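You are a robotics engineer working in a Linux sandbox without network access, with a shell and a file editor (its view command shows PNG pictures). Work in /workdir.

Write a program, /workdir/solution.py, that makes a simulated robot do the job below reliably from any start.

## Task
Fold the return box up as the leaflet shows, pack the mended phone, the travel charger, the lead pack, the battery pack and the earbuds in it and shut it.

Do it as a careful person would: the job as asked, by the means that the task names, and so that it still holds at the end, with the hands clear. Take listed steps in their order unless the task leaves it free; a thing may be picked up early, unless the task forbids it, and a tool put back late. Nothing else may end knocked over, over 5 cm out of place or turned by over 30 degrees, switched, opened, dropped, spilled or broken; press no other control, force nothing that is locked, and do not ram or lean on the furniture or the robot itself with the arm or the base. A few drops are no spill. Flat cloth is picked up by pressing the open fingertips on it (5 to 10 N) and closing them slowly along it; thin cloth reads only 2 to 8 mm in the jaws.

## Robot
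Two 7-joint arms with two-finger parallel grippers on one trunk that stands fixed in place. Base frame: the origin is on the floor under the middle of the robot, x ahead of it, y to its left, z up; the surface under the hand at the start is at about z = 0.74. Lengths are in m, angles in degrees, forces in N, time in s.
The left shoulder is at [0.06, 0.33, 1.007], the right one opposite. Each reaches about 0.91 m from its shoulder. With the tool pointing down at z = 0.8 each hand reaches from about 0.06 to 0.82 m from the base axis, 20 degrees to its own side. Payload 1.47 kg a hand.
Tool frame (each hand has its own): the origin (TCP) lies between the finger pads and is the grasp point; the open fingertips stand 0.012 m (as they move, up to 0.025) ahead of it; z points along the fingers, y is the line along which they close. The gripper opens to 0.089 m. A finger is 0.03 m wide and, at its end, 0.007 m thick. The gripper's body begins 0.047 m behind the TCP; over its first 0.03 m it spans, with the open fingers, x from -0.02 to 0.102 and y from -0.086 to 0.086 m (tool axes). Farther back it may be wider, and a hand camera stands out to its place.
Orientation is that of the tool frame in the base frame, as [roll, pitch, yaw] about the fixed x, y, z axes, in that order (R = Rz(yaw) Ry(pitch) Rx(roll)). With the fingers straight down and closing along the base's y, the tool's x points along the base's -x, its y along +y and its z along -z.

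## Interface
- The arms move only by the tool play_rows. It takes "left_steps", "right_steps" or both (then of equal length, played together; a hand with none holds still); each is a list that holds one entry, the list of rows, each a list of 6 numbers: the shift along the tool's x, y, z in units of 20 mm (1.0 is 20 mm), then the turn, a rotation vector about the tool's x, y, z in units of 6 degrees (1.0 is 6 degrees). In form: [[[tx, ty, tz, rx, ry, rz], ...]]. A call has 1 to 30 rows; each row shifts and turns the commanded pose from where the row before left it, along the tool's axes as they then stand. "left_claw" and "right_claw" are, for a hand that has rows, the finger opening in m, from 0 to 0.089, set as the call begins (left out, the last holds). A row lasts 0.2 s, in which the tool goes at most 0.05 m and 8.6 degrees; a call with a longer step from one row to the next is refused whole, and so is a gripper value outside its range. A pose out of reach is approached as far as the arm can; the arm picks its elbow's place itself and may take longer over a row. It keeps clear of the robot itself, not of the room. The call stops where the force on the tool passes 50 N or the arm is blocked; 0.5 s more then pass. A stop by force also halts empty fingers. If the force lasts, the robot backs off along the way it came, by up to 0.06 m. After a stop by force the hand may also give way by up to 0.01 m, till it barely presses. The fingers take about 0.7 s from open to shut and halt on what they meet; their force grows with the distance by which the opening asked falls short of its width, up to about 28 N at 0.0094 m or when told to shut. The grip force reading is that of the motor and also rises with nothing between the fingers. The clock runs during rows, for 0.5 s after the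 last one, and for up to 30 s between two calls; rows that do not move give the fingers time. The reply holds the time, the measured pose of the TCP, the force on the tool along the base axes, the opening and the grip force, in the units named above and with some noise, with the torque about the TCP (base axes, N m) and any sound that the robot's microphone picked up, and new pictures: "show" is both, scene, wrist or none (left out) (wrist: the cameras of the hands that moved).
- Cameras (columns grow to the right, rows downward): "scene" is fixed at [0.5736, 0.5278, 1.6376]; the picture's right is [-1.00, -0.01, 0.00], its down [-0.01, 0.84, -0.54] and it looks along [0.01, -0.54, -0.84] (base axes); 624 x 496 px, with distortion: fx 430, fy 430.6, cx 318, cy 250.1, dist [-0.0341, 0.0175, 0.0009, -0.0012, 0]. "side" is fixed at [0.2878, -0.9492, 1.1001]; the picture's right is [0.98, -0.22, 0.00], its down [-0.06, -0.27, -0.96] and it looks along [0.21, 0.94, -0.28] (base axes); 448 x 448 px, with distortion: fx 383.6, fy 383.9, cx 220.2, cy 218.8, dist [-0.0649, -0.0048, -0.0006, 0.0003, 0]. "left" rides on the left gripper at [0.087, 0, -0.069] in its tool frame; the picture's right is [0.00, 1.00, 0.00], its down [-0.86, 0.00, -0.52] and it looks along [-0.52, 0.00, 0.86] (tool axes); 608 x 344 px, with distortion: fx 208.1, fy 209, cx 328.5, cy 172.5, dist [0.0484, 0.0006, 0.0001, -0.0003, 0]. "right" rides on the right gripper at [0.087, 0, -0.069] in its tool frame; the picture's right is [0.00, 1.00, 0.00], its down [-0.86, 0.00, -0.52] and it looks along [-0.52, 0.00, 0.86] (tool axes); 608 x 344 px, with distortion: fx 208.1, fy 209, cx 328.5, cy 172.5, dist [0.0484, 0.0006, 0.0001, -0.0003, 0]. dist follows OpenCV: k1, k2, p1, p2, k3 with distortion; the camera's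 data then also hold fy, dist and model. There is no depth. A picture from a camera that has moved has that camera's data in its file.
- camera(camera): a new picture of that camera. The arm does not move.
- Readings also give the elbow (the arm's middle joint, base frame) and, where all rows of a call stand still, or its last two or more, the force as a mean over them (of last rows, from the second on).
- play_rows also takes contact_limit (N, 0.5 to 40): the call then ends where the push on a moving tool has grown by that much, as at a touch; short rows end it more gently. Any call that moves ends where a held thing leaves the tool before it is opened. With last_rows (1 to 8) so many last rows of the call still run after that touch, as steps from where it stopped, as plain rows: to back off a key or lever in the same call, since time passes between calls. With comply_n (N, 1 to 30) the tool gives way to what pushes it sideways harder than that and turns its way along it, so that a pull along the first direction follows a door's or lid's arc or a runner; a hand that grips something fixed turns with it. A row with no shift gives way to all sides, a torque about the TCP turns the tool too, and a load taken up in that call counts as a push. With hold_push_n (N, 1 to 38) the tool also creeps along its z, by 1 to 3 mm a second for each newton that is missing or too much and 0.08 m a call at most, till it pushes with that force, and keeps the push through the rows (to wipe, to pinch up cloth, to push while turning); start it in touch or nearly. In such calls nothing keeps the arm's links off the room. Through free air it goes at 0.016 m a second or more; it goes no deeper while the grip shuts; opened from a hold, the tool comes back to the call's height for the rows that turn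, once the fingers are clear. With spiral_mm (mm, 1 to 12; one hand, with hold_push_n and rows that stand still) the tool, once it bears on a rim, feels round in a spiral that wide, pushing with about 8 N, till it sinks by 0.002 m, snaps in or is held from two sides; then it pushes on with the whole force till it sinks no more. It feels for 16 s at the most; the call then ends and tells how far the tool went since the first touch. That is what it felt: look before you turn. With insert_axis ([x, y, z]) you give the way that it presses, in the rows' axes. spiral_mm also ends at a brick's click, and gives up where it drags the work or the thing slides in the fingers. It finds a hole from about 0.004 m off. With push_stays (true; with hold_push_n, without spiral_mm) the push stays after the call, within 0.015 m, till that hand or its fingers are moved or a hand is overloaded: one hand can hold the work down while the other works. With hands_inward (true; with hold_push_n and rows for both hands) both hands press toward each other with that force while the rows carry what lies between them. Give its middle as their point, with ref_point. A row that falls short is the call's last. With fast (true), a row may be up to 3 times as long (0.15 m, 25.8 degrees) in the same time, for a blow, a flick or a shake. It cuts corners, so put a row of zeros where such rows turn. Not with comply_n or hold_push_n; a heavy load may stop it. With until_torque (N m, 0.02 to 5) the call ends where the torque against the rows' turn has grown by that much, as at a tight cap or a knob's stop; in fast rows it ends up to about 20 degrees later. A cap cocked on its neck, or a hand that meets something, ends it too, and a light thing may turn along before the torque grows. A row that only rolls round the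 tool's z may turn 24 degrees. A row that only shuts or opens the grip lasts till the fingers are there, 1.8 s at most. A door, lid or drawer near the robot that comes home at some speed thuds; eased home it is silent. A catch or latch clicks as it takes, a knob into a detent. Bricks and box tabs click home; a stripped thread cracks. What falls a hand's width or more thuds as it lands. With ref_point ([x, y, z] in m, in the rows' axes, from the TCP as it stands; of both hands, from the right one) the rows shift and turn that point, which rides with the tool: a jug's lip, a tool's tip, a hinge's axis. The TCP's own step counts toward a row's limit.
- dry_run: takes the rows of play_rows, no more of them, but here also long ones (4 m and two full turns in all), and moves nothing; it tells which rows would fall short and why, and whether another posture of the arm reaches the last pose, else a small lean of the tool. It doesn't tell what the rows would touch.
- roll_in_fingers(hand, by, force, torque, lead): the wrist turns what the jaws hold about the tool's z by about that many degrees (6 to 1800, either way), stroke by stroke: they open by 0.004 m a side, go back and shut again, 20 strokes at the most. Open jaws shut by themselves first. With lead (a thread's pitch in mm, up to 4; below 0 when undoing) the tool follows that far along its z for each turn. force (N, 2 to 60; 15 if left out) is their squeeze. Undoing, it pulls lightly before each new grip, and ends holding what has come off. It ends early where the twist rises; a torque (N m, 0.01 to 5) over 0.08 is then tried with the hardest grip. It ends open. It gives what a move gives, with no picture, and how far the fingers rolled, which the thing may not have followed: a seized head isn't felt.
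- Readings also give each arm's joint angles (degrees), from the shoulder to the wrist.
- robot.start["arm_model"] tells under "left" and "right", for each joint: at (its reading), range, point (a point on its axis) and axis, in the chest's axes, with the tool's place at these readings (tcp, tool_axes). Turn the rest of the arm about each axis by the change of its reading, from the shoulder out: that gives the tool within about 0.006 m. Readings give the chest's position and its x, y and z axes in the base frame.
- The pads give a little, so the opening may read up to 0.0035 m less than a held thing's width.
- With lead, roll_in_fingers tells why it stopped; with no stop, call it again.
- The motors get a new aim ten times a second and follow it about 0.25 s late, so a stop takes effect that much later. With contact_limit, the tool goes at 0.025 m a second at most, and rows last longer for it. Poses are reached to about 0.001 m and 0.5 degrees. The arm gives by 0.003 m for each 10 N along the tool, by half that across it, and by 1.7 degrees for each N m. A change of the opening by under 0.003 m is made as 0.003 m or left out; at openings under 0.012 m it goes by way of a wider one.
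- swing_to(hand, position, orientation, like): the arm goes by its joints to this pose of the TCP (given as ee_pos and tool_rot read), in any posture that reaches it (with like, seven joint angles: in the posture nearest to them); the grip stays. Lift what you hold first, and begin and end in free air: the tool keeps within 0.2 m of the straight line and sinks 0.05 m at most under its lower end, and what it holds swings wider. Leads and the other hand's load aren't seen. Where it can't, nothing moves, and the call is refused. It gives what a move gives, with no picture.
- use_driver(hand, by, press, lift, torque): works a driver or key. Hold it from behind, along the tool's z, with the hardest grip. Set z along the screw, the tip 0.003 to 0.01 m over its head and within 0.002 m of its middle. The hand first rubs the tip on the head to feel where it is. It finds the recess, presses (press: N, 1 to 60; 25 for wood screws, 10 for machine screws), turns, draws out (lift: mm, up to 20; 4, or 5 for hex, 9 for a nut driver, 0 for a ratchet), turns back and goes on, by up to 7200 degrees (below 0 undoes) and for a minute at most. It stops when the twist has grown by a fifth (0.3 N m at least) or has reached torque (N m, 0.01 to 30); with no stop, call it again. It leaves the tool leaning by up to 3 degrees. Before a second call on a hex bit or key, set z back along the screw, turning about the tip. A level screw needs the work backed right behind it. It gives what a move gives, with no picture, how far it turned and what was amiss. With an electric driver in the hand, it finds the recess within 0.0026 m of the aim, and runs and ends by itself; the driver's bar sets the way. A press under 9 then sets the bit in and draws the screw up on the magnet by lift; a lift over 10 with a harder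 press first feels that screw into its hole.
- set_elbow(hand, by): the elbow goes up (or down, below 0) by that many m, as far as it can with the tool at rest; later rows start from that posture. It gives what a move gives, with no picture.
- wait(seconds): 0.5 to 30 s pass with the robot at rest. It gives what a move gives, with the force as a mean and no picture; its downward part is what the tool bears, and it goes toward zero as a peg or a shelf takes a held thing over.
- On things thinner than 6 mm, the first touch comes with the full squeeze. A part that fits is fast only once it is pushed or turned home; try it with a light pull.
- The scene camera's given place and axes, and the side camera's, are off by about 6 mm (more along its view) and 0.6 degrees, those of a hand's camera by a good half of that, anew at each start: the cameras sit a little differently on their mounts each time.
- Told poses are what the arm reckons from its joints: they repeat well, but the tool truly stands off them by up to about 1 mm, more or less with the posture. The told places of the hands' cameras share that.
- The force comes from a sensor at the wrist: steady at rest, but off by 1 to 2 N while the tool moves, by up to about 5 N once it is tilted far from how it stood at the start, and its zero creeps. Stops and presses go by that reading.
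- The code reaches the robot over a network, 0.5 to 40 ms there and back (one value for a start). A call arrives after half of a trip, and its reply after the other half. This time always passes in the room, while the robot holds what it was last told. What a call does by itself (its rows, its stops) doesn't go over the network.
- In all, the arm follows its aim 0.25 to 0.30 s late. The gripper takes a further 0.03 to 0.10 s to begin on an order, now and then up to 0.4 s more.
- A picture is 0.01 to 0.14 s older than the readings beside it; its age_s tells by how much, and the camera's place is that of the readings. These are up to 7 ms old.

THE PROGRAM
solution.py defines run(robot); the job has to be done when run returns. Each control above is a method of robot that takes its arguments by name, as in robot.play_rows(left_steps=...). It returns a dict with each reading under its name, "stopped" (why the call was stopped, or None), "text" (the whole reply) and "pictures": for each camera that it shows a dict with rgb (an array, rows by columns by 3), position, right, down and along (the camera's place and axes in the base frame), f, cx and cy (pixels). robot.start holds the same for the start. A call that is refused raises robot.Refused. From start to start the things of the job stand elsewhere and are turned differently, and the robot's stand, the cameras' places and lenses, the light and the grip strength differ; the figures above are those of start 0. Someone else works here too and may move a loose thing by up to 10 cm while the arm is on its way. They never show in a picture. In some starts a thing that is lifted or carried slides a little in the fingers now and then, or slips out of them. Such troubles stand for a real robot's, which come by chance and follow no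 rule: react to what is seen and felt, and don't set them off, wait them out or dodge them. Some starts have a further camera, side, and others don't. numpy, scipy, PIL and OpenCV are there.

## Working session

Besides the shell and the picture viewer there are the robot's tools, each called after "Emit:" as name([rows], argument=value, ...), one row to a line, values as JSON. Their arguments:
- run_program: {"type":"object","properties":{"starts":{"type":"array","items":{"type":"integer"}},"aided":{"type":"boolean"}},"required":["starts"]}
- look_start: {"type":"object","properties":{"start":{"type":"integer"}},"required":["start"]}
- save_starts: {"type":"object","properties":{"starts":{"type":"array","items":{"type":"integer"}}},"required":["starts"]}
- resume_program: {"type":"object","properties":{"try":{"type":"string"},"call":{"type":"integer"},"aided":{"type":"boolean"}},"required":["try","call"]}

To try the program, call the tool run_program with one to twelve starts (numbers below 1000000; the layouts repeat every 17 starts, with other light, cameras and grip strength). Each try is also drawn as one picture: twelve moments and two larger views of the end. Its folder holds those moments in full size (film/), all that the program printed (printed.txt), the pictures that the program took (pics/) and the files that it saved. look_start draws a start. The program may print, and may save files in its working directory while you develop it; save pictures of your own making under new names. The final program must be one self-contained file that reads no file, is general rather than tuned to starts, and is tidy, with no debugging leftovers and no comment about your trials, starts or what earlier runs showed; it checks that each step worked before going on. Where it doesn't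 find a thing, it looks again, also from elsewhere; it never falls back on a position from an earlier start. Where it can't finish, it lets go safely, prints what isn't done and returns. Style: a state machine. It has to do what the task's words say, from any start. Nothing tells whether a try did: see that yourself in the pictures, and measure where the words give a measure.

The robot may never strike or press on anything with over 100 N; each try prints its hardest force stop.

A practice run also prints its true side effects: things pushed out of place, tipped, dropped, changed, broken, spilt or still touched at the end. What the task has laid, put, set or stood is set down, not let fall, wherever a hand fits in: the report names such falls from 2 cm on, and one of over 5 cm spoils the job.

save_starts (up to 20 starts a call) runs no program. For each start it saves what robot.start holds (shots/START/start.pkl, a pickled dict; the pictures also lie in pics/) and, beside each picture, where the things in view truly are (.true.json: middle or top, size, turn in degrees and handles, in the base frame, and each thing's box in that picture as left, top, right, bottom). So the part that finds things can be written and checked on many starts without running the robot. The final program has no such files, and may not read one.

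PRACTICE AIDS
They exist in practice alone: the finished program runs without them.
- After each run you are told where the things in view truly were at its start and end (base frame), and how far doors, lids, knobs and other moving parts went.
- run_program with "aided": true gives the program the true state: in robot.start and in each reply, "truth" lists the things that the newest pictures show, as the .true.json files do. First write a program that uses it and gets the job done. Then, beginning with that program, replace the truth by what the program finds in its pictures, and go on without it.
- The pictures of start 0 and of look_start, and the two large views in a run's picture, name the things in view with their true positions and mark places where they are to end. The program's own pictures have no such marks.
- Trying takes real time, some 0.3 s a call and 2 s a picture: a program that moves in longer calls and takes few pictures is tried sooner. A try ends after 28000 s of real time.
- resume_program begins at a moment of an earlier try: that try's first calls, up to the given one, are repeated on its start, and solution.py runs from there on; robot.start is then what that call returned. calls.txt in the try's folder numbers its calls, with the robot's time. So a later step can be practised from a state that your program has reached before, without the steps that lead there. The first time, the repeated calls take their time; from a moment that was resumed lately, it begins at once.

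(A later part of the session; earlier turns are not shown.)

```bash
cd /workdir && cat src/b_arms.py src/e_bench.py src/f_steps.py; cat st.sh ov.sh seg.sh f.sh; cat exp/drop.py; cat dbg.py | head -120
```

```text
# ---------------------------------------------------------------- the arms

class Slipped(Trouble):
    """What a hand held has left its fingers."""


class Arms:
    """Moves both hands through tool poses and keeps the newest readings."""

    ROW_SHIFT, ROW_TURN, ROWS_PER_CALL = 45.0, 8.2, 30

    def __init__(self, robot):
        self.robot = robot
        self.reading = dict(robot.start)
        self.aim = {hand: self.pose(hand) for hand in HANDS}
        self.clicks = 0

    def pose(self, hand):
        position = np.multiply(self.reading[f'{hand}_ee_pos'], 1000) - BENCH_HEIGHT * UP
        return frame(position, Rotation.from_euler('xyz', self.reading[f'{hand}_tool_rot'], degrees=True).as_matrix())

    def force(self, hand):
        return np.array(self.reading[f'{hand}_force'], float)

    def opening(self, hand):
        return 1000 * self.reading[f'{hand}_width']

    def note(self, reply):
        self.reading.update(reply)
        self.clicks += sum(line.count('click') for line in reply['text'].splitlines() if line.startswith('heard'))
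        return reply

    def wait(self, seconds):
        self.note(self.robot.wait(seconds=seconds))

    def picture(self, hand):
        return self.note(self.robot.camera(camera=hand))['pictures'][hand]

    def paths(self, ways, step):
        """Cuts the hands' ways into equally many rows that keep within the robot's limits."""
        legs = max(map(len, ways.values()))
        paths = {hand: [self.aim[hand]] for hand in ways}
        for leg in range(legs):
            ends = {}
            for hand, way in ways.items():
                ends[hand] = [np.r_[pose[:3, 3], angles_of(pose, hand)]
                              for pose in (paths[hand][-1], way[min(leg, len(way) - 1)])]
            rows = max(max(length(b[:3] - a[:3]) / step, length(b[3:] - a[3:]) / self.ROW_TURN)
                       for a, b in ends.values())
            rows = max(1, int(np.ceil(rows - 1e-6)))
            while True:
                pieces = {hand: [frame(x[:3], attitude(*x[3:])) for x in np.linspace(a, b, rows + 1)]
                          for hand, (a, b) in ends.items()}
                if all(6 * length(self.row(a, b)[3:]) < 8.55
                       for piece in pieces.values() for a, b in zip(piece, piece[1:])):
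                    break
                rows += 1
            for hand, piece in pieces.items():
                paths[hand] += piece[1:]
        return paths

    @staticmethod
    def row(start, end):
        step = inverse(start) @ end
        turn = np.degrees(Rotation.from_matrix(step[:3, :3]).as_rotvec())
        return [float(x) for x in np.r_[step[:3, 3] / 20, turn / 6]]

    def move(self, ways, jaws=None, pause=0, step=ROW_SHIFT, free=False, holding=False, **options):
        """Plays ways (hand: list of poses), then `pause` still rows. Tells whether a touch ended it.

        `free` says that the ways end in free air, where falling short does no harm and aim and true pose
        can be brought into step.
        """
        jaws = jaws or {}
        paths = self.paths({**{hand: [self.aim[hand]] for hand in jaws}, **ways}, step)
        for path in paths.values():
            path += [path[-1]] * pause
        options.update({f'{hand}_claw': float(np.clip(width, 0, 89)) / 1000 for hand, width in jaws.items()})
        done, total = 0, len(next(iter(paths.values()))) - 1
        while done < total:
            last = min(total, done + self.ROWS_PER_CALL)
            for hand, path in paths.items():
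                options[f'{hand}_steps'] = [[self.row(*path[i:i + 2]) for i in range(done, last)]]
            reply = self.note(self.robot.play_rows(**options))
            short = 'out of reach' in reply['text']
            for hand, path in paths.items():
                self.aim[hand] = path[last]
            if reply['stopped'] or short or 'hold_push_n' in options or (free and last == total):
                self.aim.update({hand: self.pose(hand) for hand in paths})
            if 'held thing' in str(reply['stopped']):
                if holding:
                    raise Slipped('the load left the fingers')
                rest = {hand: path[last:] for hand, path in paths.items()}
                return self.move(rest, free=free)
            if reply['stopped'] and 'contact_limit' in options:
                return True
            if reply['stopped'] or (short and not free):
                raise Trouble(f'the arm was held up: {reply["stopped"] or "out of reach"}')
            done = last
        return False

    def go(self, hand, *poses, jaws=None, **options):
        way = list(poses) or [self.aim[hand]]
        return self.move({hand: way}, None if jaws is None else {hand: jaws}, **options)

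    def swing(self, hand, pose):
        """Goes to a pose by the joints, which leaves the elbow up and the wrist unwound."""
        like = [15 - SIGN[hand] * bearing(pose, hand), 5, -15, 115, 0, 60, SIGN[hand] * twist(pose, hand)]
        self.note(self.robot.swing_to(
            hand=hand, position=((pose[:3, 3] + BENCH_HEIGHT * UP) / 1000).tolist(), like=[float(x) for x in like],
            orientation=Rotation.from_matrix(pose[:3, :3]).as_euler('xyz', degrees=True).tolist()))
        self.aim[hand] = self.pose(hand)

    def is_cramped(self, hand):
        joints = self.reading[f'{hand}_joint angles']
        return joints[1] < -50 or not -40 < joints[2] < 60 or abs(joints[4]) > 70

    def above(self, hand, height):
        return raised(self.aim[hand], height)

    def press(self, hand, force, drift=(0, 0, 0)):
        """Presses down and keeps the push on. The hand draws back as the arm's give would creep outward."""
        pose = self.aim[hand]
        back = unit((SHOULDERS[hand] - pose[:3, 3]) * (1, 1, 0)) * force * 0.175 + drift
        self.go(hand, *[shifted(pose, back * share) for share in (0, 0, 0, 0.33, 0.67, 1)], pause=2,
                hold_push_n=force, push_stays=True, insert_axis=[float(x) for x in -pose[2, :3]])


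# ---------------------------------------------------------------- the bench

class Bench:
    """The bench's front edge and back wall, and the room that its furnishings leave."""

    LEAFLET_SLANT = 0.45
    LEAFLET_DEPTH = 245.0
    LOW_HEIGHT = 82.0
    STAND_FRONT = 175.0

    def __init__(self, views):
        total, count = 0, 0
        for view in views:
            wood = (abs(view.red) < 0.07) & (abs(view.blue) < 0.12) & (view.colour[..., 1] > 0.3)
            wood = cv2.morphologyEx(cv2.medianBlur(wood.astype(np.uint8), 3), cv2.MORPH_OPEN, disc(3))
            wood, seen = view.from_above(wood.astype(np.float32))
            total, count = total + wood * seen, count + seen
        share = total / np.maximum(count, 1)
        rise = np.convolve(np.sum(share > 0.7, 1), (1, 1, 1, -1, -1, -1), 'same')
        front = np.argmax(rise[:100])
        self.edge, self.wall = GRID[[front, front + 110 + np.argmin(rise[front + 110:])], 0, 0]
        self.bare = (share > 0.15) | (GRID[..., 0] < self.edge + 12)
        self.distance = np.full(share.shape, np.inf)

    def map_furnishings(self, box, things):
        """Takes all that is neither bare wood, nor the blank, nor one of the things, for furnishings."""
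        loose = np.zeros(self.bare.shape, np.uint8)
        for outline in panel_outlines(box, {}) + [carry(pose, HULLS[name] * 1.3) for name, pose in things.items()]:
            fill(loose, cells_of(outline))
        free = cv2.morphologyEx(cv2.dilate(loose, disc(3)) | self.bare, cv2.MORPH_CLOSE, disc(2))
        self.distance = CELL * np.subtract(*(cv2.distanceTransform(mask, cv2.DIST_L2, 5) for mask in (free, 1 - free)))

    def room(self, points):
        """How far points are from the furnishings: leaflets that lean on the wall, and low things before them."""
        foot = points - points[..., 2:] * (self.LEAFLET_SLANT, 0, 0)
        cells = cells_of(foot).round().astype(int)
        row, column = (np.clip(cells[..., 1 - axis], 0, size - 1) for axis, size in enumerate(self.distance.shape))
        overhead = np.minimum(points[..., 2] - self.LOW_HEIGHT, self.wall - self.LEAFLET_DEPTH - foot[..., 0])
        return np.minimum(np.maximum(self.distance[row, column], overhead), self.wall - points[..., 0])

    def is_free(self, spots):
        return (spots[..., 0] > self.edge + 10) & (abs(spots[..., 1]) < 600) & (self.room(spots * (1, 1, 0)) > -15)

    def cropped(self, view):
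        """The view, with whatever is white among the furnishings no longer taken for card."""
        rows, columns = np.indices(view.clear.shape)
        view.card[self.room(view.on_level(np.stack([columns, rows], -1), 0)) < 8] = 0
        return view


# ---------------------------------------------------------------- tool poses in the box frame

class Crease:
    """The tool poses that put a fingertip's edge against the panel beyond a crease."""

    def __init__(self, point, outward, span, heading):
        self.point, self.span = np.r_[point, 0.0], span
        self.outward, self.axes = np.array([cos(outward), sin(outward), 0]), attitude(heading)

    def at(self, out, height, opening=0.0):
        edge = -(self.outward @ self.axes)[:2] * (FINGER_HALF_WIDTH, FINGER_THICKNESS + opening / 2)
        return fingertip(self.point + out * self.outward + height * UP, self.axes, opening, edge)

    def arc(self, angle, radius):
        return self.at(radius * cos(angle), radius * sin(angle) + np.interp(angle, (60, 180), (0, CARD)))

    def beside(self, height):
        return self.at(self.span + 6, height)


# One hand works the crease while the other holds the blank down at `hold`, with a `drift` that
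# readies it for the worker's push. Card springs back, so a panel is bent well past its place.
Fold = namedtuple('Fold', 'hand crease hold force drift preload peak')
FOLDS = {
    'front wall': Fold('left', Crease((-61.5, 62.5), 180, 101.5, 90),
                       fingertip((20, -50, 0), attitude(0, 0, -14)), 30, (-2, 0, 0), 8, None),
    'flap': Fold('left', Crease((221.4, 10), 0, 38.5, 90),
                 fingertip((125, 0, 0), attitude(-90, -25)), 30, (2, 0, 0), 14, 110),
    **{f'{hand} {part}': Fold(hand, Crease((u, v * sign), 90 * sign, span, -90 * sign),
                              fingertip((hold_u, -hold_v * sign, 0), attitude(0, 0, -12 * sign)),
                              28, (0, 2 * sign, 0), 12, peak)
       for hand, sign in SIGN.items()
       for part, u, v, span, hold_u, hold_v, peak in (('side', -15, 111.5, 47.2, 20, 62, 152),
                                                      ('wing', 179, 107.8, 38, 175, 58, 160))},
}
FRONT_PANELS = ('front wall', 'wall top', 'inner wall', 'left tab', 'right tab')
TRAY_PANELS = [name for name in PANELS if name not in ('back wall', 'lid', 'flap', 'left wing', 'right wing')]
EARS = {'back': 1, 'front': -1}
EAR_PEAKS = {'back': 135, 'front': 152}
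LID_HINGE = np.array([61.5, 0, 48.6])
LID_DEPTH = 112.7
FLAP_DEPTH = 39.0
TUCK_OPENING = 70.0
FLOOR_HOLD = fingertip((20, -20, 0), attitude(-90, -10, -15))
WALL_PRESS = fingertip((-57, -45, 57), attitude(0, 0, -10))
SIDE_GRIP = frame((0, 111.5, 42), attitude(0))
WING_GRIP = frame((168, 106, 31), attitude(0))
LOOKOUT = {hand: fingertip((50, 120 * sign, 190), attitude(0, -20)) for hand, sign in SIGN.items()}
CLOSE_UPS = [{hand: fingertip((10, 115 * sign, height), attitude(heading * sign)) for hand, sign in SIGN.items()}
             for height, heading in ((90, 0), (110, 85))]
FAR_LOOKOUT = {hand: fingertip((510, 170 * sign, 210), attitude(0, -36)) for hand, sign in SIGN.items()}
ASIDE = {hand: fingertip((400, 430 * sign, 220), attitude(0)) for hand, sign in SIGN.items()}
ROUND_VIEWS = (-90, -90, -28), (10, -60, 0), (10, 60, 0), (-90, 90, -28)
REST = {hand: fingertip((400, 300 * sign, 220), attitude(0)) for hand, sign in SIGN.items()}


def behind_ear(hand, ear, angle):
    """The pose in which the fingers lie against the outside of an upright side's ear at that angle.

    They lean away from it and touch it low down; higher up they would tip the side and wedge the ear.
    """
    sign, end = SIGN[hand], EARS[ear]
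    axes = attitude(-sign * (90 if ear == 'front' else 135), 0, sign * np.interp(angle, (55, 125), (14, -12)))
    along = np.array([end * cos(angle), -sign * sin(angle), 0])
    outward = np.array([end * sin(angle), sign * cos(angle), 0])
    fingers = np.r_[corners((-15, 15), (-7, 7), (0,)), corners((-15, 15), (-11, 11), (-35,))] @ axes.T
    root = np.array([58 * end, 111.5 * sign, 10])
    return fingertip(root + 36 * along + (CARD / 2 - np.min(fingers @ outward)) * outward, axes)


def astride(u, height, opening=0.0, lean=0.0):
    """The pose that puts one fingertip on the inner wall while the other is outside the front wall."""
    return fingertip((u, 62.5, height), attitude(90, -lean), opening, (0, opening / 2))


def lid_pusher(u, height, lean=0):
    return fingertip((u, 20, height), attitude(0, 0, lean), edge=(-FINGER_HALF_WIDTH, 0))


def on_lid(angle, radius):
    """The pose that holds the lid at that angle from the upright, leaning aside for the other hand."""
    u, _, height = LID_HINGE + rotation((0, -angle, 0)) @ (CARD / 2, 0, radius)
    return lid_pusher(u, height, min(25, angle / 2))


def tucker(u, height, lean=0):
    return fingertip((u, 0, height), attitude(180, lean), TUCK_OPENING, (-FINGER_HALF_WIDTH, 0))


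def lifted_wing(angle, rise=0.0):
    return hinged(PANELS['back wall'].hinge, (0, -1, 0), angle) @ shifted(WING_GRIP, rise * UP)


# ---------------------------------------------------------------- the steps of the job

State = enum.Enum('State', 'SURVEY LOOK CHOOSE INSPECT RETRIEVE PARK SLIDE SIDE FRONT_WALL FOLD RAISE_LID PACK SHUT RECOVER DONE')

# folds: the angle at which the step leaves each crease, and the least that counts as done.
# poses: the (hand, pose) pairs for which the step needs reach and room.
# settles: the angles to which the step brings creases that were folded before.
Step = namedtuple('Step', 'name state folds poses settles', defaults=[{}])


def fold_poses(name):
    hand, crease, hold = FOLDS[name][:3]
    return [(hand, crease.beside(0)), (hand, crease.beside(80)), (OTHER[hand], hold)]


def side_step(hand):
    sweeps = [(hand, behind_ear(hand, ear, angle)) for ear in EARS for angle in (-45, -20, 10, 60)]
    return Step(f'{hand} side', State.SIDE,
                {f'{hand} side': (84, 66), **{f'{hand} {ear} ear': (83, 50) for ear in EARS}},
                fold_poses(f'{hand} side') + sweeps)


SHUT_POSES = [('left', lid_pusher(205, 160)), ('left', lid_pusher(205, 70)), ('left', lifted_wing(0)),
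              ('right', tucker(-90, 40, -22)), ('right', tucker(-85, 78))]
STEPS = [
    side_step('left'), side_step('right'),
    Step('front wall', State.FRONT_WALL, {'front wall': (89.3, 78), 'wall top': (88, 0), 'inner wall': (91, 0)},
         fold_poses('front wall'), {'front wall': 89.3, 'wall top': 88, 'inner wall': 91,
                                    **{f'{hand} {part}': 89.5 for hand in HANDS for part in ('side', 'front ear')}}),
    *(Step(name, State.FOLD, {name: angles}, fold_poses(name))
      for name, angles in (('left wing', (95, 78)), ('right wing', (95, 78)), ('flap', (55, 35)))),
    Step('raising the lid', State.RAISE_LID, {'back wall': (37, 30)}, SHUT_POSES, {'left wing': 90}),
    Step('packing', State.PACK, {'back wall': (37, 0)}, SHUT_POSES),
    Step('keeping the lid raised', State.RAISE_LID, {'back wall': (37, 30)}, SHUT_POSES),
    Step('shutting the lid', State.SHUT, {'back wall': (87.3, 80), 'lid': (92.7, 86), 'flap': (87, 0)}, SHUT_POSES),
]
#!/bin/bash
# strays and plans of a run, compact
W=190 ./ov.sh $1 | grep -v "^STATE\|locate" | grep -v "stray .* 2 at" | sed 's/mended //; s/travel //; s/ pack//; s/\[ /[/g; s/\. / /g; s/\.\]/]/g; s/-0 /0 /g; s/-0\]/0]/g' | awk '/^ plan/{if($3>'${2:-9}'||$6-$5!=16)print; next} /^ placed/{next} {print}'
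#!/bin/bash
# overview of a run: states, troubles, clicks
grep -v '^  things\|^  track' $1/log.txt | grep -v '^#' | sed 's/\[\[.*//; s/  */ /g' | cut -c1-${W:-150}
#!/bin/bash
# seg.sh RUN STATE_PATTERN [n]: the n-th stretch of the log that begins with that STATE line
awk -v pat="^STATE $2" -v n=${3:-1} '$0~pat{k++; if(k==n){p=1; print substr($0,1,70); next}} /^STATE/{if(p){print substr($0,1,70); exit}} p' $1/log.txt | sed 's/ [a-z_]*:[0-9]* / /; s/ [LR]BE[0-9-]*//g; s/-0,/0,/g; s/-0)/0)/g' | cut -c1-${W:-170}
#!/bin/bash
# drop the formed walls' angles from a log
sed 's/ [LR]FE[0-9]*//g; s/ [LR]S[0-9]*//g; s/ [FIW][WT][0-9]*//g; s/ B(.*//; s/stopped in row.*measured one/LEFT-TOOL/'


DROPS = Counter()
_bring = Job.bring
def bring(self, hand, way, end, start):
    name = next(n for n in THINGS if n not in self.things)
    to_box = length((end - self.box)[:2, 3]) < 120
    if not to_box or DROPS[name] >= 2: return _bring(self, hand, way, end, start)
    DROPS[name] += 1
    rng = np.random.default_rng(int(abs(self.box[0, 3] * 1000)) + sum(DROPS.values()))
    local = carry(inverse(self.box), [p[:3, 3] for p in way])
    near = [i for i, p in enumerate(local) if -100 < p[0] < 90 and abs(p[1]) < 150 and i]
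    k = rng.choice(near)
    stop = shifted(way[k], np.r_[rng.uniform(-15, 15, 2), 0])
    width = self.arms.opening(hand)
    self.arms.go(hand, *way[:k], stop, free=True, holding=True)
    say('  DROP', name, carry(inverse(self.box), stop[:3, 3]).round())
    self.arms.go(hand, jaws=89, pause=4)
    raise Slipped('dropped on purpose')
Job.bring = bring
Job.TROUBLES_ALLOWED = 40
Job.TRIES_ALLOWED[State.PACK] = 40


# ================================================================ practice recorder (not part of the program)
import inspect, pickle, builtins, traceback
np.set_printoptions(precision=1, suppress=True, linewidth=200)
def say(*a):
    with open('log.txt', 'a') as f: builtins.print(*a, file=f)
def print(*a):
    say('PRINT', *a); builtins.print(*a)
class Recorder:
    def __init__(s, robot):
        s.r = robot; s.Refused = robot.Refused; s.start = robot.start; s.calls = []; s.truth = {}; s.fresh = set(); s.last = {}; s.jobs = {}
        s.keep('start', {}, robot.start)
    def box(s):
        b = s.truth.get('return box')
        if not b: return None
        return planar(b['centre'][0] * 1000, b['centre'][1] * 1000, (b['yaw'] + 180) % 180 - 90)
    def thing(s, n):
        t = s.truth[n]; return frame((t['centre'][0] * 1000, t['centre'][1] * 1000, (t['centre'][2] - t['size'][2] / 2) * 1000 - 740), rotation((0, 0, t['yaw'])))
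    def keep(s, name, args, o):
        s.last.update(o); tr = o.get('truth')
        if tr:
            if isinstance(tr, dict): tr = tr.get('things', tr)
            s.fresh = {t['name'] for t in tr}; s.truth.update({t['name']: t for t in tr})
        c = {**s.last, 'pictures': None, **o}
        c['pictures'] = {k: {**p, 'rgb': cv2.imencode('.png', np.asarray(p['rgb']))[1]} for k, p in (o.get('pictures') or {}).items()}
        s.calls.append((name, args, c, dict(s.truth)))
    def state(s):
        ab = lambda k: ''.join(w[0] for w in k.split()[2:]).upper()
        B = s.box()
        if B is None: return ''
        return '| ' + ' '.join(f"{ab(k)}{t['now']:.0f}" for k, t in s.truth.items() if 'now' in t and abs(t['now']) > 0.5 and k in s.fresh) + ' B(%.0f,%.0f,%.0f)' % tuple(place_of(B))
    def __getattr__(s, name):
        def call(**args):
            st = [f for f in inspect.stack(0)[1:] if not isinstance(f.frame.f_locals.get('self'), Arms) and not f.function.startswith('<') and f.function not in ('follow', 'together', 'g', 'view', 'lift', 'views_from')]
            o = getattr(s.r, name)(**args); s.keep(name, args, o)
            if name == 'camera': return o
            job = next((f.frame.f_locals['self'] for f in st if isinstance(f.frame.f_locals.get('self'), Job)), None)
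            B = getattr(job, 'box', None)
            if B is None: B = np.eye(4)
            msg = f"#{BASE + len(s.calls) - 1} {o['clock']:.0f}s {st[0].function}:{st[0].lineno}"
            for h in HANDS:
                if name == 'play_rows' and h + '_steps' not in args: continue
                P = frame(np.array(s.last[h + '_ee_pos']) * 1000 - (0, 0, 740), Rotation.from_euler('xyz', s.last[h + '_tool_rot'], degrees=True).as_matrix())
                w = s.last[h + '_width'] * 1000; p = carry(inverse(B) @ P, (0, 0, tip_depth(w))); F = B[:3, :3].T @ s.last[h + '_force']
                msg += f" {h[0].upper()}({p[0]:.0f},{p[1]:.0f},{p[2]:.1f}) F({F[0]:.0f},{F[1]:.0f},{F[2]:.0f})" + (f" w{w:.1f}" if w > 1 else '')
            extra = [l[:140] for l in o['text'].split('\n') if l and not l.startswith(('clock', 'left_', 'right_', 'chest', 'left joints allow', 'right joints allow', 'picture'))]
            if name != 'camera': say(msg, *extra, s.state())
            return o
        return call
    def dump(s):
        open('base.txt', 'w').write(str(BASE))
        pickle.dump(s.calls, open('calls.pkl', 'wb')); pickle.dump(s.jobs, open('jobs.pkl', 'wb'))
def true_folds():
    return {(k[11:].replace('lid ', '') if k != 'return box lid' else 'lid'): t['now'] for k, t in REC.truth.items() if 'now' in t}
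ASSIST = False
BASE = 0
def wrap(name, after):
    f = getattr(Job, name)
    def g(self, *a, **k):
        r = f(self, *a, **k)
        if REC.truth: after(self, r, *a)
        return r
    setattr(Job, name, g)
def _box(tag):
    def after(self, r, *a):
        e = place_of(inverse(REC.box()) @ self.box); tf = true_folds()
        bad = {k: (round(self.folds.get(k, 0)), round(v)) for k, v in tf.items() if abs(self.folds.get(k, 0) - v) > 8}
        say(f'  {tag} {self.step.name} err', e, {k: v for k, v in bad.items() if 'ear' not in k or abs(v[0] - v[1]) > 20}, '' if r is not False else 'FAILED')
        if ASSIST:
            if length(e[:2]) > 3 or abs(e[2]) > 1.5: say('  ASSIST box', tag, self.step.name, e); self.box = REC.box()
            if tag == 'locate':
                for k, (nom, least) in self.step.folds.items():
                    if (self.folds.get(k, 0) >= least) != (tf[k] >= least): say('  ASSIST fold', k, self.folds.get(k, 0), tf[k]); self.folds[k] = tf[k]
    return after
wrap('track', _box('track')); wrap('locate', _box('locate'))
def _things(self, r, *a):
    say('  things', {n[:4]: '%.0f,%.0f' % mismatch(p, REC.thing(n)) for n, p in self.things.items() if n in REC.truth})
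wrap('notice', _things)
wrap('convey', lambda self, r, name, p: say('  placed', name, place_of(inverse(REC.box()) @ REC.thing(name)), '%.1f %.0f' % mismatch(REC.box() @ berth_of(name), REC.thing(name)), 'tilt', REC.truth[name]['tilt']))
wrap('plan', lambda self, r, name, src, *g: say('  plan', name, f'{r.cost:.0f}', r.hand, r.grip.width, r.grip.opening, place_of(src), angles_of(src @ r.grip.pose, r.hand).round(), place_of(r.goal), angles_of(r.goal @ r.grip.pose, r.hand).round()))
_find_stray = find_stray
STRAYS = []
def find_stray(views, name, spots, others):
    P = _find_stray(views, name, spots, others); t = REC.truth.get(name)
    STRAYS.append((len(REC.calls) - 1, len(views), name, spots, others))
    pickle.dump(STRAYS, open('strays.pkl', 'wb'))
    if t:
        c = np.array(t['centre']) * 1000 - (0, 0, 740)
        say('  stray', name, len(views), 'at', carry(inverse(REC.box()), c).round(), 'tilt', t['tilt'], 'NONE' if P is None else f"e{(carry(P, HULLS[name]).mean(0) - c).round()} dyaw {(yaw_of(P) - t['yaw'] + 90) % 180 - 90:.0f} tilt {tilt_of(P):.0f}")
    return P
_choose = Job.choose
def choose(self):
    st = _choose(self)
    say('STATE', st.name, self.steps and self.step.name, 'call', BASE + len(REC.calls) - 1, f"{REC.last['clock']:.0f}s", place_of(self.box), '->' if st in (State.SLIDE, State.PARK) else '', place_of(self.place) if st in (State.SLIDE, State.PARK) else '', [np.round(REC.last[h + '_joint angles']).astype(int).tolist() for h in HANDS])
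    REC.jobs[BASE + len(REC.calls) - 1] = (st.name, pickle.dumps({k: (v.__dict__ if k == 'bench' else [t.name for t in v] if k == 'steps' else v) for k, v in self.__dict__.items() if k not in ('robot', 'arms', 'views')}))
    return st
Job.choose = choose
_run = run
def run(robot):
    global REC
    REC = Recorder(robot)
    try: _run(REC)
    except Exception: say(traceback.format_exc())
    finally: REC.dump()
```

```bash
cd /workdir && ./seg.sh runs/056_start107 RETRIEVE 1 | ./f.sh | head -30; ./seg.sh runs/056_start107 RETRIEVE 2 | ./f.sh | head -12;  ./seg.sh runs/056_start107 RETRIEVE 5 | ./f.sh | head -12; ls runs/056_start107 runs/056_start107/film | head -50
```

```text
runs/056_start107:
base.txt
calls.pkl
calls.txt
film
film.png
jobs.pkl
log.txt
pics
printed.txt
solution.py
strays.pkl

runs/056_start107/film:
00_0s.png
01_35s.png
02_91s.png
03_130s.png
04_213s.png
05_300s.png
06_473s.png
07_655s.png
08_815s.png
09_956s.png
10_1177s.png
11_1350s.png
```

```bash
cd /workdir && cat src/a_geometry.py
```

```text
"""Folds a flat mailer blank into a box, packs five things in it and shuts the lid.

Lengths are in mm, angles in degrees, forces in N. The world frame is the robot's base frame
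lifted onto the bench. In the box frame u runs from the front wall to the lid, v to the left
and z up, from the middle of the box's floor.
"""
import enum
import itertools
from collections import Counter, namedtuple

import cv2
import numpy as np
from scipy.optimize import least_squares
from scipy.spatial import cKDTree
from scipy.spatial.transform import Rotation

BENCH_HEIGHT = 740.0
HANDS = ('left', 'right')
SIGN = {'left': 1, 'right': -1}
OTHER = {'left': 'right', 'right': 'left'}


class Trouble(Exception):
    """A step did not go as intended."""


# ---------------------------------------------------------------- frames

def cos(degrees):
    return np.cos(np.radians(degrees))


def sin(degrees):
    return np.sin(np.radians(degrees))


def unit(vectors):
    vectors = np.asarray(vectors, float)
    return vectors / np.maximum(np.linalg.norm(vectors, axis=-1, keepdims=True), 1e-9)


def rotation(vector):
    return Rotation.from_rotvec(np.radians(vector)).as_matrix()


def frame(position=(0, 0, 0), axes=np.eye(3)):
    result = np.eye(4)
    result[:3, :3], result[:3, 3] = axes, position
    return result


def planar(x, y, yaw):
    return frame((x, y, 0), ((cos(yaw), -sin(yaw), 0), (sin(yaw), cos(yaw), 0), (0, 0, 1)))


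def yaw_of(pose):
    return np.degrees(np.arctan2(pose[1, 0], pose[0, 0]))


def place_of(pose):
    return np.array([pose[0, 3], pose[1, 3], yaw_of(pose)])


def shifted(pose, by):
    return frame(by) @ pose


def hinged(point, axis, angle):
    """The motion that turns about a line."""
    axes = rotation(np.multiply(axis, angle))
    return frame(point - axes @ point, axes)


def carry(pose, points):
    """Points taken along by a pose, or by each of a stack of poses."""
    origin = pose[:3, 3] if pose.ndim == 2 else pose[..., None, :3, 3]
    return np.asarray(points, float) @ np.swapaxes(pose[..., :3, :3], -1, -2) + origin


def corners(*spans):
    return np.array(list(itertools.product(*spans)), float)


def lattice(spans, pitch):
    """Points that fill a block, its corners among them."""
    return corners(*(np.linspace(a, b, 1 + int(np.ceil(abs(b - a) / pitch))) for a, b in spans))


def gap(points, pose, low, high):
    """The distance of points from a block, negative inside it."""
    local = carry(inverse(pose), points)
    beyond = np.maximum(low - local, local - high)
    return length(np.maximum(beyond, 0), axis=-1) + np.minimum(beyond.max(-1), 0)


def excess(value, limit):
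    return np.maximum(value - limit, 0)


inverse = np.linalg.inv
length = np.linalg.norm


# ---------------------------------------------------------------- the hand

FINGER_HALF_WIDTH = 14.7
FINGER_THICKNESS = 7.0
EASY_REACH = 160.0, 615.0
EASY_TWIST = 152.0
SHOULDERS = {hand: np.array([60.0, 330.0 * sign, 1007 - BENCH_HEIGHT]) for hand, sign in SIGN.items()}


def tip_depth(opening):
    """How far the fingertips stand ahead of the TCP; they swing on 55 mm links."""
    return np.sqrt(55.0 ** 2 - (opening / 2 - 9.0) ** 2) - 29.9


def attitude(heading, lean_u=0.0, lean_v=0.0):
    """Fingers down, camera toward `heading`, wrist leaning toward +u and +v."""
    return rotation((-lean_v, lean_u, 0)) @ rotation((0, 0, heading)) @ np.diag([1.0, -1.0, -1.0])


def bearing(poses, hand):
    """The direction from the shoulder to the tool."""
    way = poses[..., :3, 3] - SHOULDERS[hand]
    return np.degrees(np.arctan2(way[..., 1], way[..., 0]))


def twist(poses, hand):
    """How far the wrist is turned from the middle of its range."""
    heading = np.degrees(np.arctan2(poses[..., 1, 0], poses[..., 0, 0]))
    return (heading - bearing(poses, hand) + 180) % 360 - 180


def angles_of(pose, hand):
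    """The inverse of `attitude`, with the heading in the range that this wrist can turn through."""
    up = -pose[:3, 2]
    lean_u, lean_v = unit(up[:2]) * np.degrees(np.arctan2(length(up[:2]), up[2]))
    heading = yaw_of(rotation((-lean_v, lean_u, 0)).T @ pose[:3, :3])
    lowest = bearing(pose, hand) - 180
    return np.array([(heading - lowest) % 360 + lowest, lean_u, lean_v])


def fingertip(point, axes, opening=0.0, edge=(0.0, 0.0)):
    """The tool pose that puts the fingertips' middle, or the given edge of them, at a point."""
    return frame(np.subtract(point, axes @ (*edge, tip_depth(opening))), axes)


def raised(pose, height):
    """A tool pose, lifted until its fingertips are at least at that height."""
    return shifted(pose, excess(height, carry(pose, (0, 0, tip_depth(0)))[2]) * UP)


def drawn_back(pose):
    """A tool pose from which the fingers slide over a thing, and to which they leave it."""
    return pose @ frame((0, 0, -28))


def finger_blocks(opening):
    """Corner points, in the tool frame, of each finger's pad and of its knuckle."""
    tip, inner = tip_depth(opening), opening / 2
    blocks = []
    for sign in (-1, 1):
        blocks.append(corners((-15, 15), (sign * inner, sign * (inner + 11)), (tip, tip - 36)))
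        blocks.append(np.r_[corners((-16, 16), (sign * inner, sign * (inner + 13)), (tip - 33,)),
                            corners((-19, 19), (sign * inner / 4, sign * (inner + 35)), (tip - 54, -47))])
    return blocks


def hand_outline(opening, pitch):
    """Points, in the tool frame, that fill the fingers, the gripper's body and the camera."""
    tip, inner = tip_depth(opening), opening / 2
    wide = max(55.0, inner + 42)
    blocks = [((-19, 19), (-inner - 33, inner + 33), (tip - 54, tip - 64)),
              ((-22, 35), (-wide, wide), (-47, -82)), ((-52, 0), (-36, 36), (-82, -120)),
              ((50, 110), (-20, 20), (-62, -100))]
    for sign in (-1, 1):
        blocks += [((-15, 15), (sign * inner, sign * (inner + 8)), (tip, tip - 20)),
                   ((-15, 15), (sign * inner, sign * (inner + 13)), (tip - 30, tip - 42))]
    return np.concatenate([lattice(block, pitch) for block in blocks])


def stretch(poses, hand):
    """The distance from the shoulder to the wrist joint that tool poses ask for."""
    along = poses[..., :3, 2]
    arm = poses[..., :3, 3] - 247 * along - SHOULDERS[hand]
    across = unit(arm - along * np.sum(arm * along, -1, keepdims=True))
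    return length(arm - 76 * across, axis=-1)


def strain(poses, hand, spare=0.0):
    """By how much tool poses go beyond what the arm does with ease."""
    reach = stretch(poses, hand)
    return (excess(EASY_REACH[0] + spare, reach) + excess(reach, EASY_REACH[1] - spare)
            + excess(abs(twist(poses, hand)), EASY_TWIST - spare / 2))


# ---------------------------------------------------------------- the box and the things

CARD = 2.7
Panel = namedtuple('Panel', 'parent hinge outward outline')
UP = np.array([0.0, 0.0, 1.0])


def panel(parent, outward, outline):
    """A panel of the flat blank; its outline begins on the crease that joins it to its parent."""
    outline = np.array(outline, float)
    return Panel(parent, np.r_[outline[0], CARD / 2], np.r_[outward, 0.0], outline)


def strip(parent, near, far):
    """A panel that lies across the blank, from (u, half width) at its crease to its far edge."""
    return panel(parent, (np.sign(near[0]), 0),
                 [(near[0], -near[1]), near, far, (far[0], -far[1])])


def blank_panels():
    panels = {
        'floor': strip(None, (-61.5, 111.5), (61.5, 111.5)),
        'front wall': strip('floor', (-61.5, 113), (-108.5, 113)),
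        'wall top': strip('front wall', (-108.5, 112), (-115.4, 112)),
        'inner wall': strip('wall top', (-115.4, 109), (-160.4, 106.4)),
        'back wall': strip('floor', (61.5, 111), (108.7, 111)),
        'lid': strip('back wall', (108.7, 107.8), (221.4, 107.8)),
        'flap': strip('lid', (221.4, 102.2), (259.8, 90.3)),
    }
    for hand, sign in SIGN.items():
        def mirrored(*points):
            return np.array(points) * (1, sign)
        side = f'{hand} side'
        panels[side] = panel('floor', (0, sign), mirrored(
            (-58, 111.5), (58, 111.5), (58, 158.7), (-58, 158.7)))
        panels[f'{hand} front ear'] = panel(side, (-1, 0), mirrored(
            (-58, 114.5), (-58, 156.7), (-98, 156.7), (-118.2, 146.5), (-118.2, 114.5)))
        panels[f'{hand} back ear'] = panel(side, (1, 0), mirrored(
            (58, 114.5), (58, 156.7), (92.5, 156.7), (112.7, 146.5), (112.7, 114.5)))
        panels[f'{hand} wing'] = panel('lid', (0, sign), mirrored(
            (115, 107.8), (214.8, 107.8), (199.7, 146), (157, 146), (138.8, 136.4), (122.8, 124.3), (116.3, 116)))
        panels[f'{hand} tab'] = panel('inner wall', (-1, 0), mirrored(
            (-160.4, 45), (-160.4, 78), (-163.4, 78), (-163.4, 45)))
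    return panels


PANELS = blank_panels()


def panel_frames(folds):
    """Where each panel's flat coordinates lie in the box frame, given the creases' angles."""
    frames = {None: np.eye(4)}
    for name, part in PANELS.items():
        frames[name] = frames[part.parent]
        if folds.get(name):
            frames[name] = frames[name] @ hinged(part.hinge, np.cross(part.outward, UP), folds[name])
    return frames


def within(outline, points):
    """Which points lie in a convex outline."""
    edges = np.roll(outline, -1, 0) - outline
    offsets = points[:, None, :2] - outline
    turns = edges[:, 0] * offsets[..., 1] - edges[:, 1] * offsets[..., 0]
    return np.all(turns >= 0, 1) | np.all(turns <= 0, 1)


def box_points(folds, pitch=25):
    """Points spread over all panels, in the box frame."""
    frames, points = panel_frames(folds), []
    for name, part in PANELS.items():
        grid = lattice(zip(part.outline.min(0), part.outline.max(0)), pitch)
        flat = np.r_[grid[within(part.outline, grid)], part.outline]
        points.append(carry(frames[name], np.c_[flat, np.full(len(flat), CARD / 2)]))
    return np.concatenate(points)


def box_blocks(box, folds):
    """Each panel but the floor as a block: pose, low corner, high corner."""
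    frames = panel_frames(folds)
    return [(box @ frames[name], np.r_[part.outline.min(0), 0], np.r_[part.outline.max(0), CARD])
            for name, part in PANELS.items() if part.parent]


# size: between the jaws, along the pads, high. rounding: of the upright edges and of the others.
# berth: its u and v in the box and the direction in which the jaws close on it there.
Kind = namedtuple('Kind', 'size rounding berth')
THINGS = {
    'mended phone': Kind((44, 98, 16), (7, 1), (30, 0, 0)),
    'travel charger': Kind((42, 36, 23), (3, 2), (-22, 31.5, 90)),
    'earbuds': Kind((48, 38, 22), (6, 6), (-22, -30, 90)),
    'lead pack': Kind((68, 38, 20), (0.5, 0.5), (3, -80, 0)),
    'battery pack': Kind((58, 40, 17), (0.5, 0.5), (2, 79, 0)),
}


def hull_of(kind):
    """Points that span a thing's shape, about the middle of its underside."""
    (width, depth, height), (corner, bevel) = kind.size, kind.rounding
    angles = np.r_[0:360:90][:, None] + np.linspace(0.01, 89.99, 4)
    ring = np.stack([cos(angles), sin(angles)], -1).reshape(-1, 2)
    centres = np.sign(ring) * (width / 2 - corner, depth / 2 - corner)
    return np.array([(*point, height / 2 + end * (height / 2 - bevel * (1 - sin(slope))))
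                     for end in (-1, 1) for slope in (0, 35, 70)
                     for point in centres + ring * (corner - bevel * (1 - cos(slope)))])


HULLS = {name: hull_of(kind) for name, kind in THINGS.items()}


def thing_block(name, pose):
    size = np.array(THINGS[name].size, float)
    return pose, size * (-0.5, -0.5, 0), size * (0.5, 0.5, 1)


def heights_of(name, pose):
    """The heights of a thing's lowest and highest points."""
    heights = carry(pose, HULLS[name])[:, 2]
    return heights.min(), heights.max()


def tilt_of(pose):
    return np.degrees(np.arccos(min(pose[2, 2], 1)))


def berth_of(name):
    return shifted(planar(*THINGS[name].berth), CARD * UP)


def mismatch(pose, other):
    """How far apart two poses of a thing are, and how far turned; a half turn counts as none."""
    x, y, yaw = place_of(inverse(pose) @ other)
    return np.hypot(x, y), abs((yaw + 90) % 180 - 90)
```

```bash
cd /workdir && grep -n "STATE\|convey" runs/056_start107/log.txt | ./f.sh | cut -c1-150 | head -50
```

```text
5:STATE PACK packing call 278 499s [487.  179.3  20. ]   [[31, -20, -24, 144, -27, 40, 46], [14, 26, 32, 95, -29, 47, 39]]
11:#284 511s convey:1848 L(-103,-321,7.8) F(0,-0,0) w60.1 | RLW92 RBE84 BW37
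12:#285 513s convey:1850 L(-103,-321,5.1) F(0,-0,0) w44.0 | RLW92 RBE84 BW37
24:STATE INSPECT packing call 294 526s [487.  179.5  20.1]   [[31, -21, -24, 144, -28, 40, 46], [13, 27, 34, 94, -30, 48, 40]]
36:#307 549s convey:1848 L(-14,-59,51.8) F(0,0,0) w59.5 stopped in row 1 (left hand): the force on the tool changed by as much as was asked; the comma
37:#308 550s convey:1849 L(-15,-60,54.2) F(1,-0,0) w59.5 | RLW92 RBE84 BW37
38:#309 552s convey:1850 L(-15,-60,50.9) F(1,0,0) | RLW92 RBE84 BW37
46:STATE INSPECT packing call 315 559s [487.6 178.3  20.1]   [[19, -19, -12, 144, -20, 38, 40], [13, 27, 34, 94, -30, 47, 39]]
58:#328 584s convey:1848 R(-16,-72,52.2) F(0,-1,2) w60.1 stopped in row 2 (right hand): the force on the tool changed by as much as was asked; the com
59:#329 585s convey:1849 R(-17,-73,53.0) F(0,-1,1) w60.1 | RLW92 RBE84 BW37
60:#330 587s convey:1850 R(-16,-72,50.0) F(0,-1,2) | RLW92 RBE84 BW37
69:STATE INSPECT packing call 337 595s [488.9 178.8  20.6]   [[11, -19, -4, 144, -17, 37, 39], [36, 23, 5, 95, -13, 43, 28]]
81:#350 620s convey:1848 R(-16,-70,52.9) F(0,-2,2) w60.5 stopped in row 2 (right hand): the force on the tool changed by as much as was asked; the com
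82:#351 621s convey:1849 R(-16,-70,54.2) F(0,-1,1) w60.5 | RLW92 RBE84 BW37
83:#352 623s convey:1850 R(-15,-70,52.2) F(0,-1,1) | RLW92 RBE84 BW37
92:STATE INSPECT packing call 359 631s [489.  178.9  20.6]   [[2, -19, 4, 145, -13, 37, 36], [29, 24, 14, 94, -18, 44, 31]]
104:#372 657s convey:1848 R(-16,-71,52.1) F(1,-1,3) w60.1 stopped in row 2 (right hand): the force on the tool changed by as much as was asked; the co
105:#373 658s convey:1849 R(-18,-73,52.6) F(-0,-1,2) w60.1 | RLW92 RBE84 BW36
106:#374 660s convey:1850 R(-17,-72,50.0) F(-0,-1,1) | RLW92 RBE84 BW36
115:STATE INSPECT packing call 381 668s [492.7 181.4  21.8]   [[-7, -19, 13, 145, -8, 36, 32], [52, 24, -13, 94, -2, 43, 21]]
127:#394 694s convey:1848 R(-7,-43,24.4) F(0,-2,1) w60.1 | RBE84 LBE84 BW36
128:#395 697s convey:1850 R(-7,-42,22.8) F(1,-1,4) | RBE84 LBE84 BW36
138:STATE INSPECT packing call 403 706s [492.5 181.3  21.7]   [[-18, -20, 24, 144, -1, 37, 28], [51, 25, -13, 93, -2, 43, 20]]
150:#416 732s convey:1848 L(-33,-48,47.4) F(0,0,-0) w60.1 stopped in row 2 (left hand): the force on the tool changed by as much as was asked; the com
151:#417 733s convey:1849 L(-32,-47,49.0) F(0,0,-0) w60.1 | RBE84 BW36
152:#418 735s convey:1850 L(-33,-49,45.2) F(1,-0,-1) w9.9 | RBE84 BW36
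161:STATE INSPECT packing call 425 743s [515.6 190.7  22.6]   [[-42, -27, 47, 144, 17, 38, 14], [50, 25, -12, 93, -2, 44, 20]]
173:#438 767s convey:1848 L(-36,-59,9.1) F(0,-0,-0) w60.1 | RBE84 LBE84 BW36
174:#439 774s convey:1850 L(-36,-59,8.4) F(0,-1,-0) w53.6 | RBE84 BW35
183:STATE INSPECT packing call 446 782s [515.3 190.7  22.9]   [[-54, -26, 56, 140, 20, 38, 11], [49, 31, -12, 85, 1, 46, 17]]
195:#459 808s convey:1848 L(-36,-60,8.4) F(0,-0,-0) w59.5 | RBE84 LBE84 BW35
196:#460 814s convey:1850 L(-35,-60,9.2) F(1,0,3) w53.3 | RBE84 LBE84 BW35
206:STATE INSPECT packing call 468 826s [515.4 190.5  23. ]   [[28, -15, -22, 140, -24, 39, 44], [50, 30, -13, 85, 1, 46, 16]]
218:#481 853s convey:1848 R(-37,-63,17.1) F(1,-1,1) w60.1 | RBE84 LBE84 BW35
219:#482 859s convey:1850 R(-36,-62,18.4) F(0,-2,3) w53.3 | RBE84 LBE84 BW35
230:STATE INSPECT packing call 491 871s [515.6 190.2  22.9]   [[19, -15, -14, 140, -21, 38, 42], [48, 30, -10, 85, -1, 46, 17]]
242:#504 898s convey:1848 L(-36,-61,9.2) F(1,-0,-0) w59.5 | RBE84 LBE84 BW35
243:#505 904s convey:1850 L(-36,-61,9.3) F(1,-0,2) w53.3 | RBE84 LBE84 BW35
252:STATE INSPECT packing call 512 913s [514.8 190.1  23.1]   [[3, -14, 2, 141, -15, 37, 38], [47, 30, -9, 85, -1, 46, 17]]
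264:#525 940s convey:1848 R(-37,-60,8.8) F(-0,-1,1) w60.5 | RBE84 LBE84 BW35
265:#526 946s convey:1850 R(-36,-59,9.0) F(-1,-2,3) w53.3 | RBE84 LBE84 BW35
275:STATE INSPECT packing call 534 956s [514.6 189.9  23.1]   [[-7, -15, 11, 141, -10, 36, 34], [61, 33, -27, 85, 12, 46, 10]]
287:#547 982s convey:1848 L(-37,-41,8.8) F(0,0,-0) w60.1 | RBE84 BW35
288:#548 988s convey:1850 L(-37,-41,8.3) F(1,-0,2) w53.3 | RBE84 BW35
297:STATE INSPECT packing call 555 997s [513.2 190.5  23.4]   [[-34, -19, 38, 141, 4, 36, 25], [61, 33, -28, 84, 13, 47, 9]]
309:#568 1024s convey:1848 R(-34,-44,23.5) F(-1,-2,1) w60.5 | RBE84 BW35
310:#569 1026s convey:1850 R(-33,-42,22.7) F(-3,-2,5) w11.2 | RBE84 BW34
321:STATE INSPECT packing call 578 1039s [533.1 202.1  24.2]   [[27, -16, -22, 140, -25, 39, 46], [53, 31, -17, 85, 4, 46, 15]]
333:#591 1064s convey:1848 L(-35,-61,9.7) F(1,0,0) w59.5 | RBE84 LBE83 BW32
334:#592 1070s convey:1850 L(-34,-63,11.7) F(1,-0,3) w53.6 | RBE84 LBE83 BW32
```

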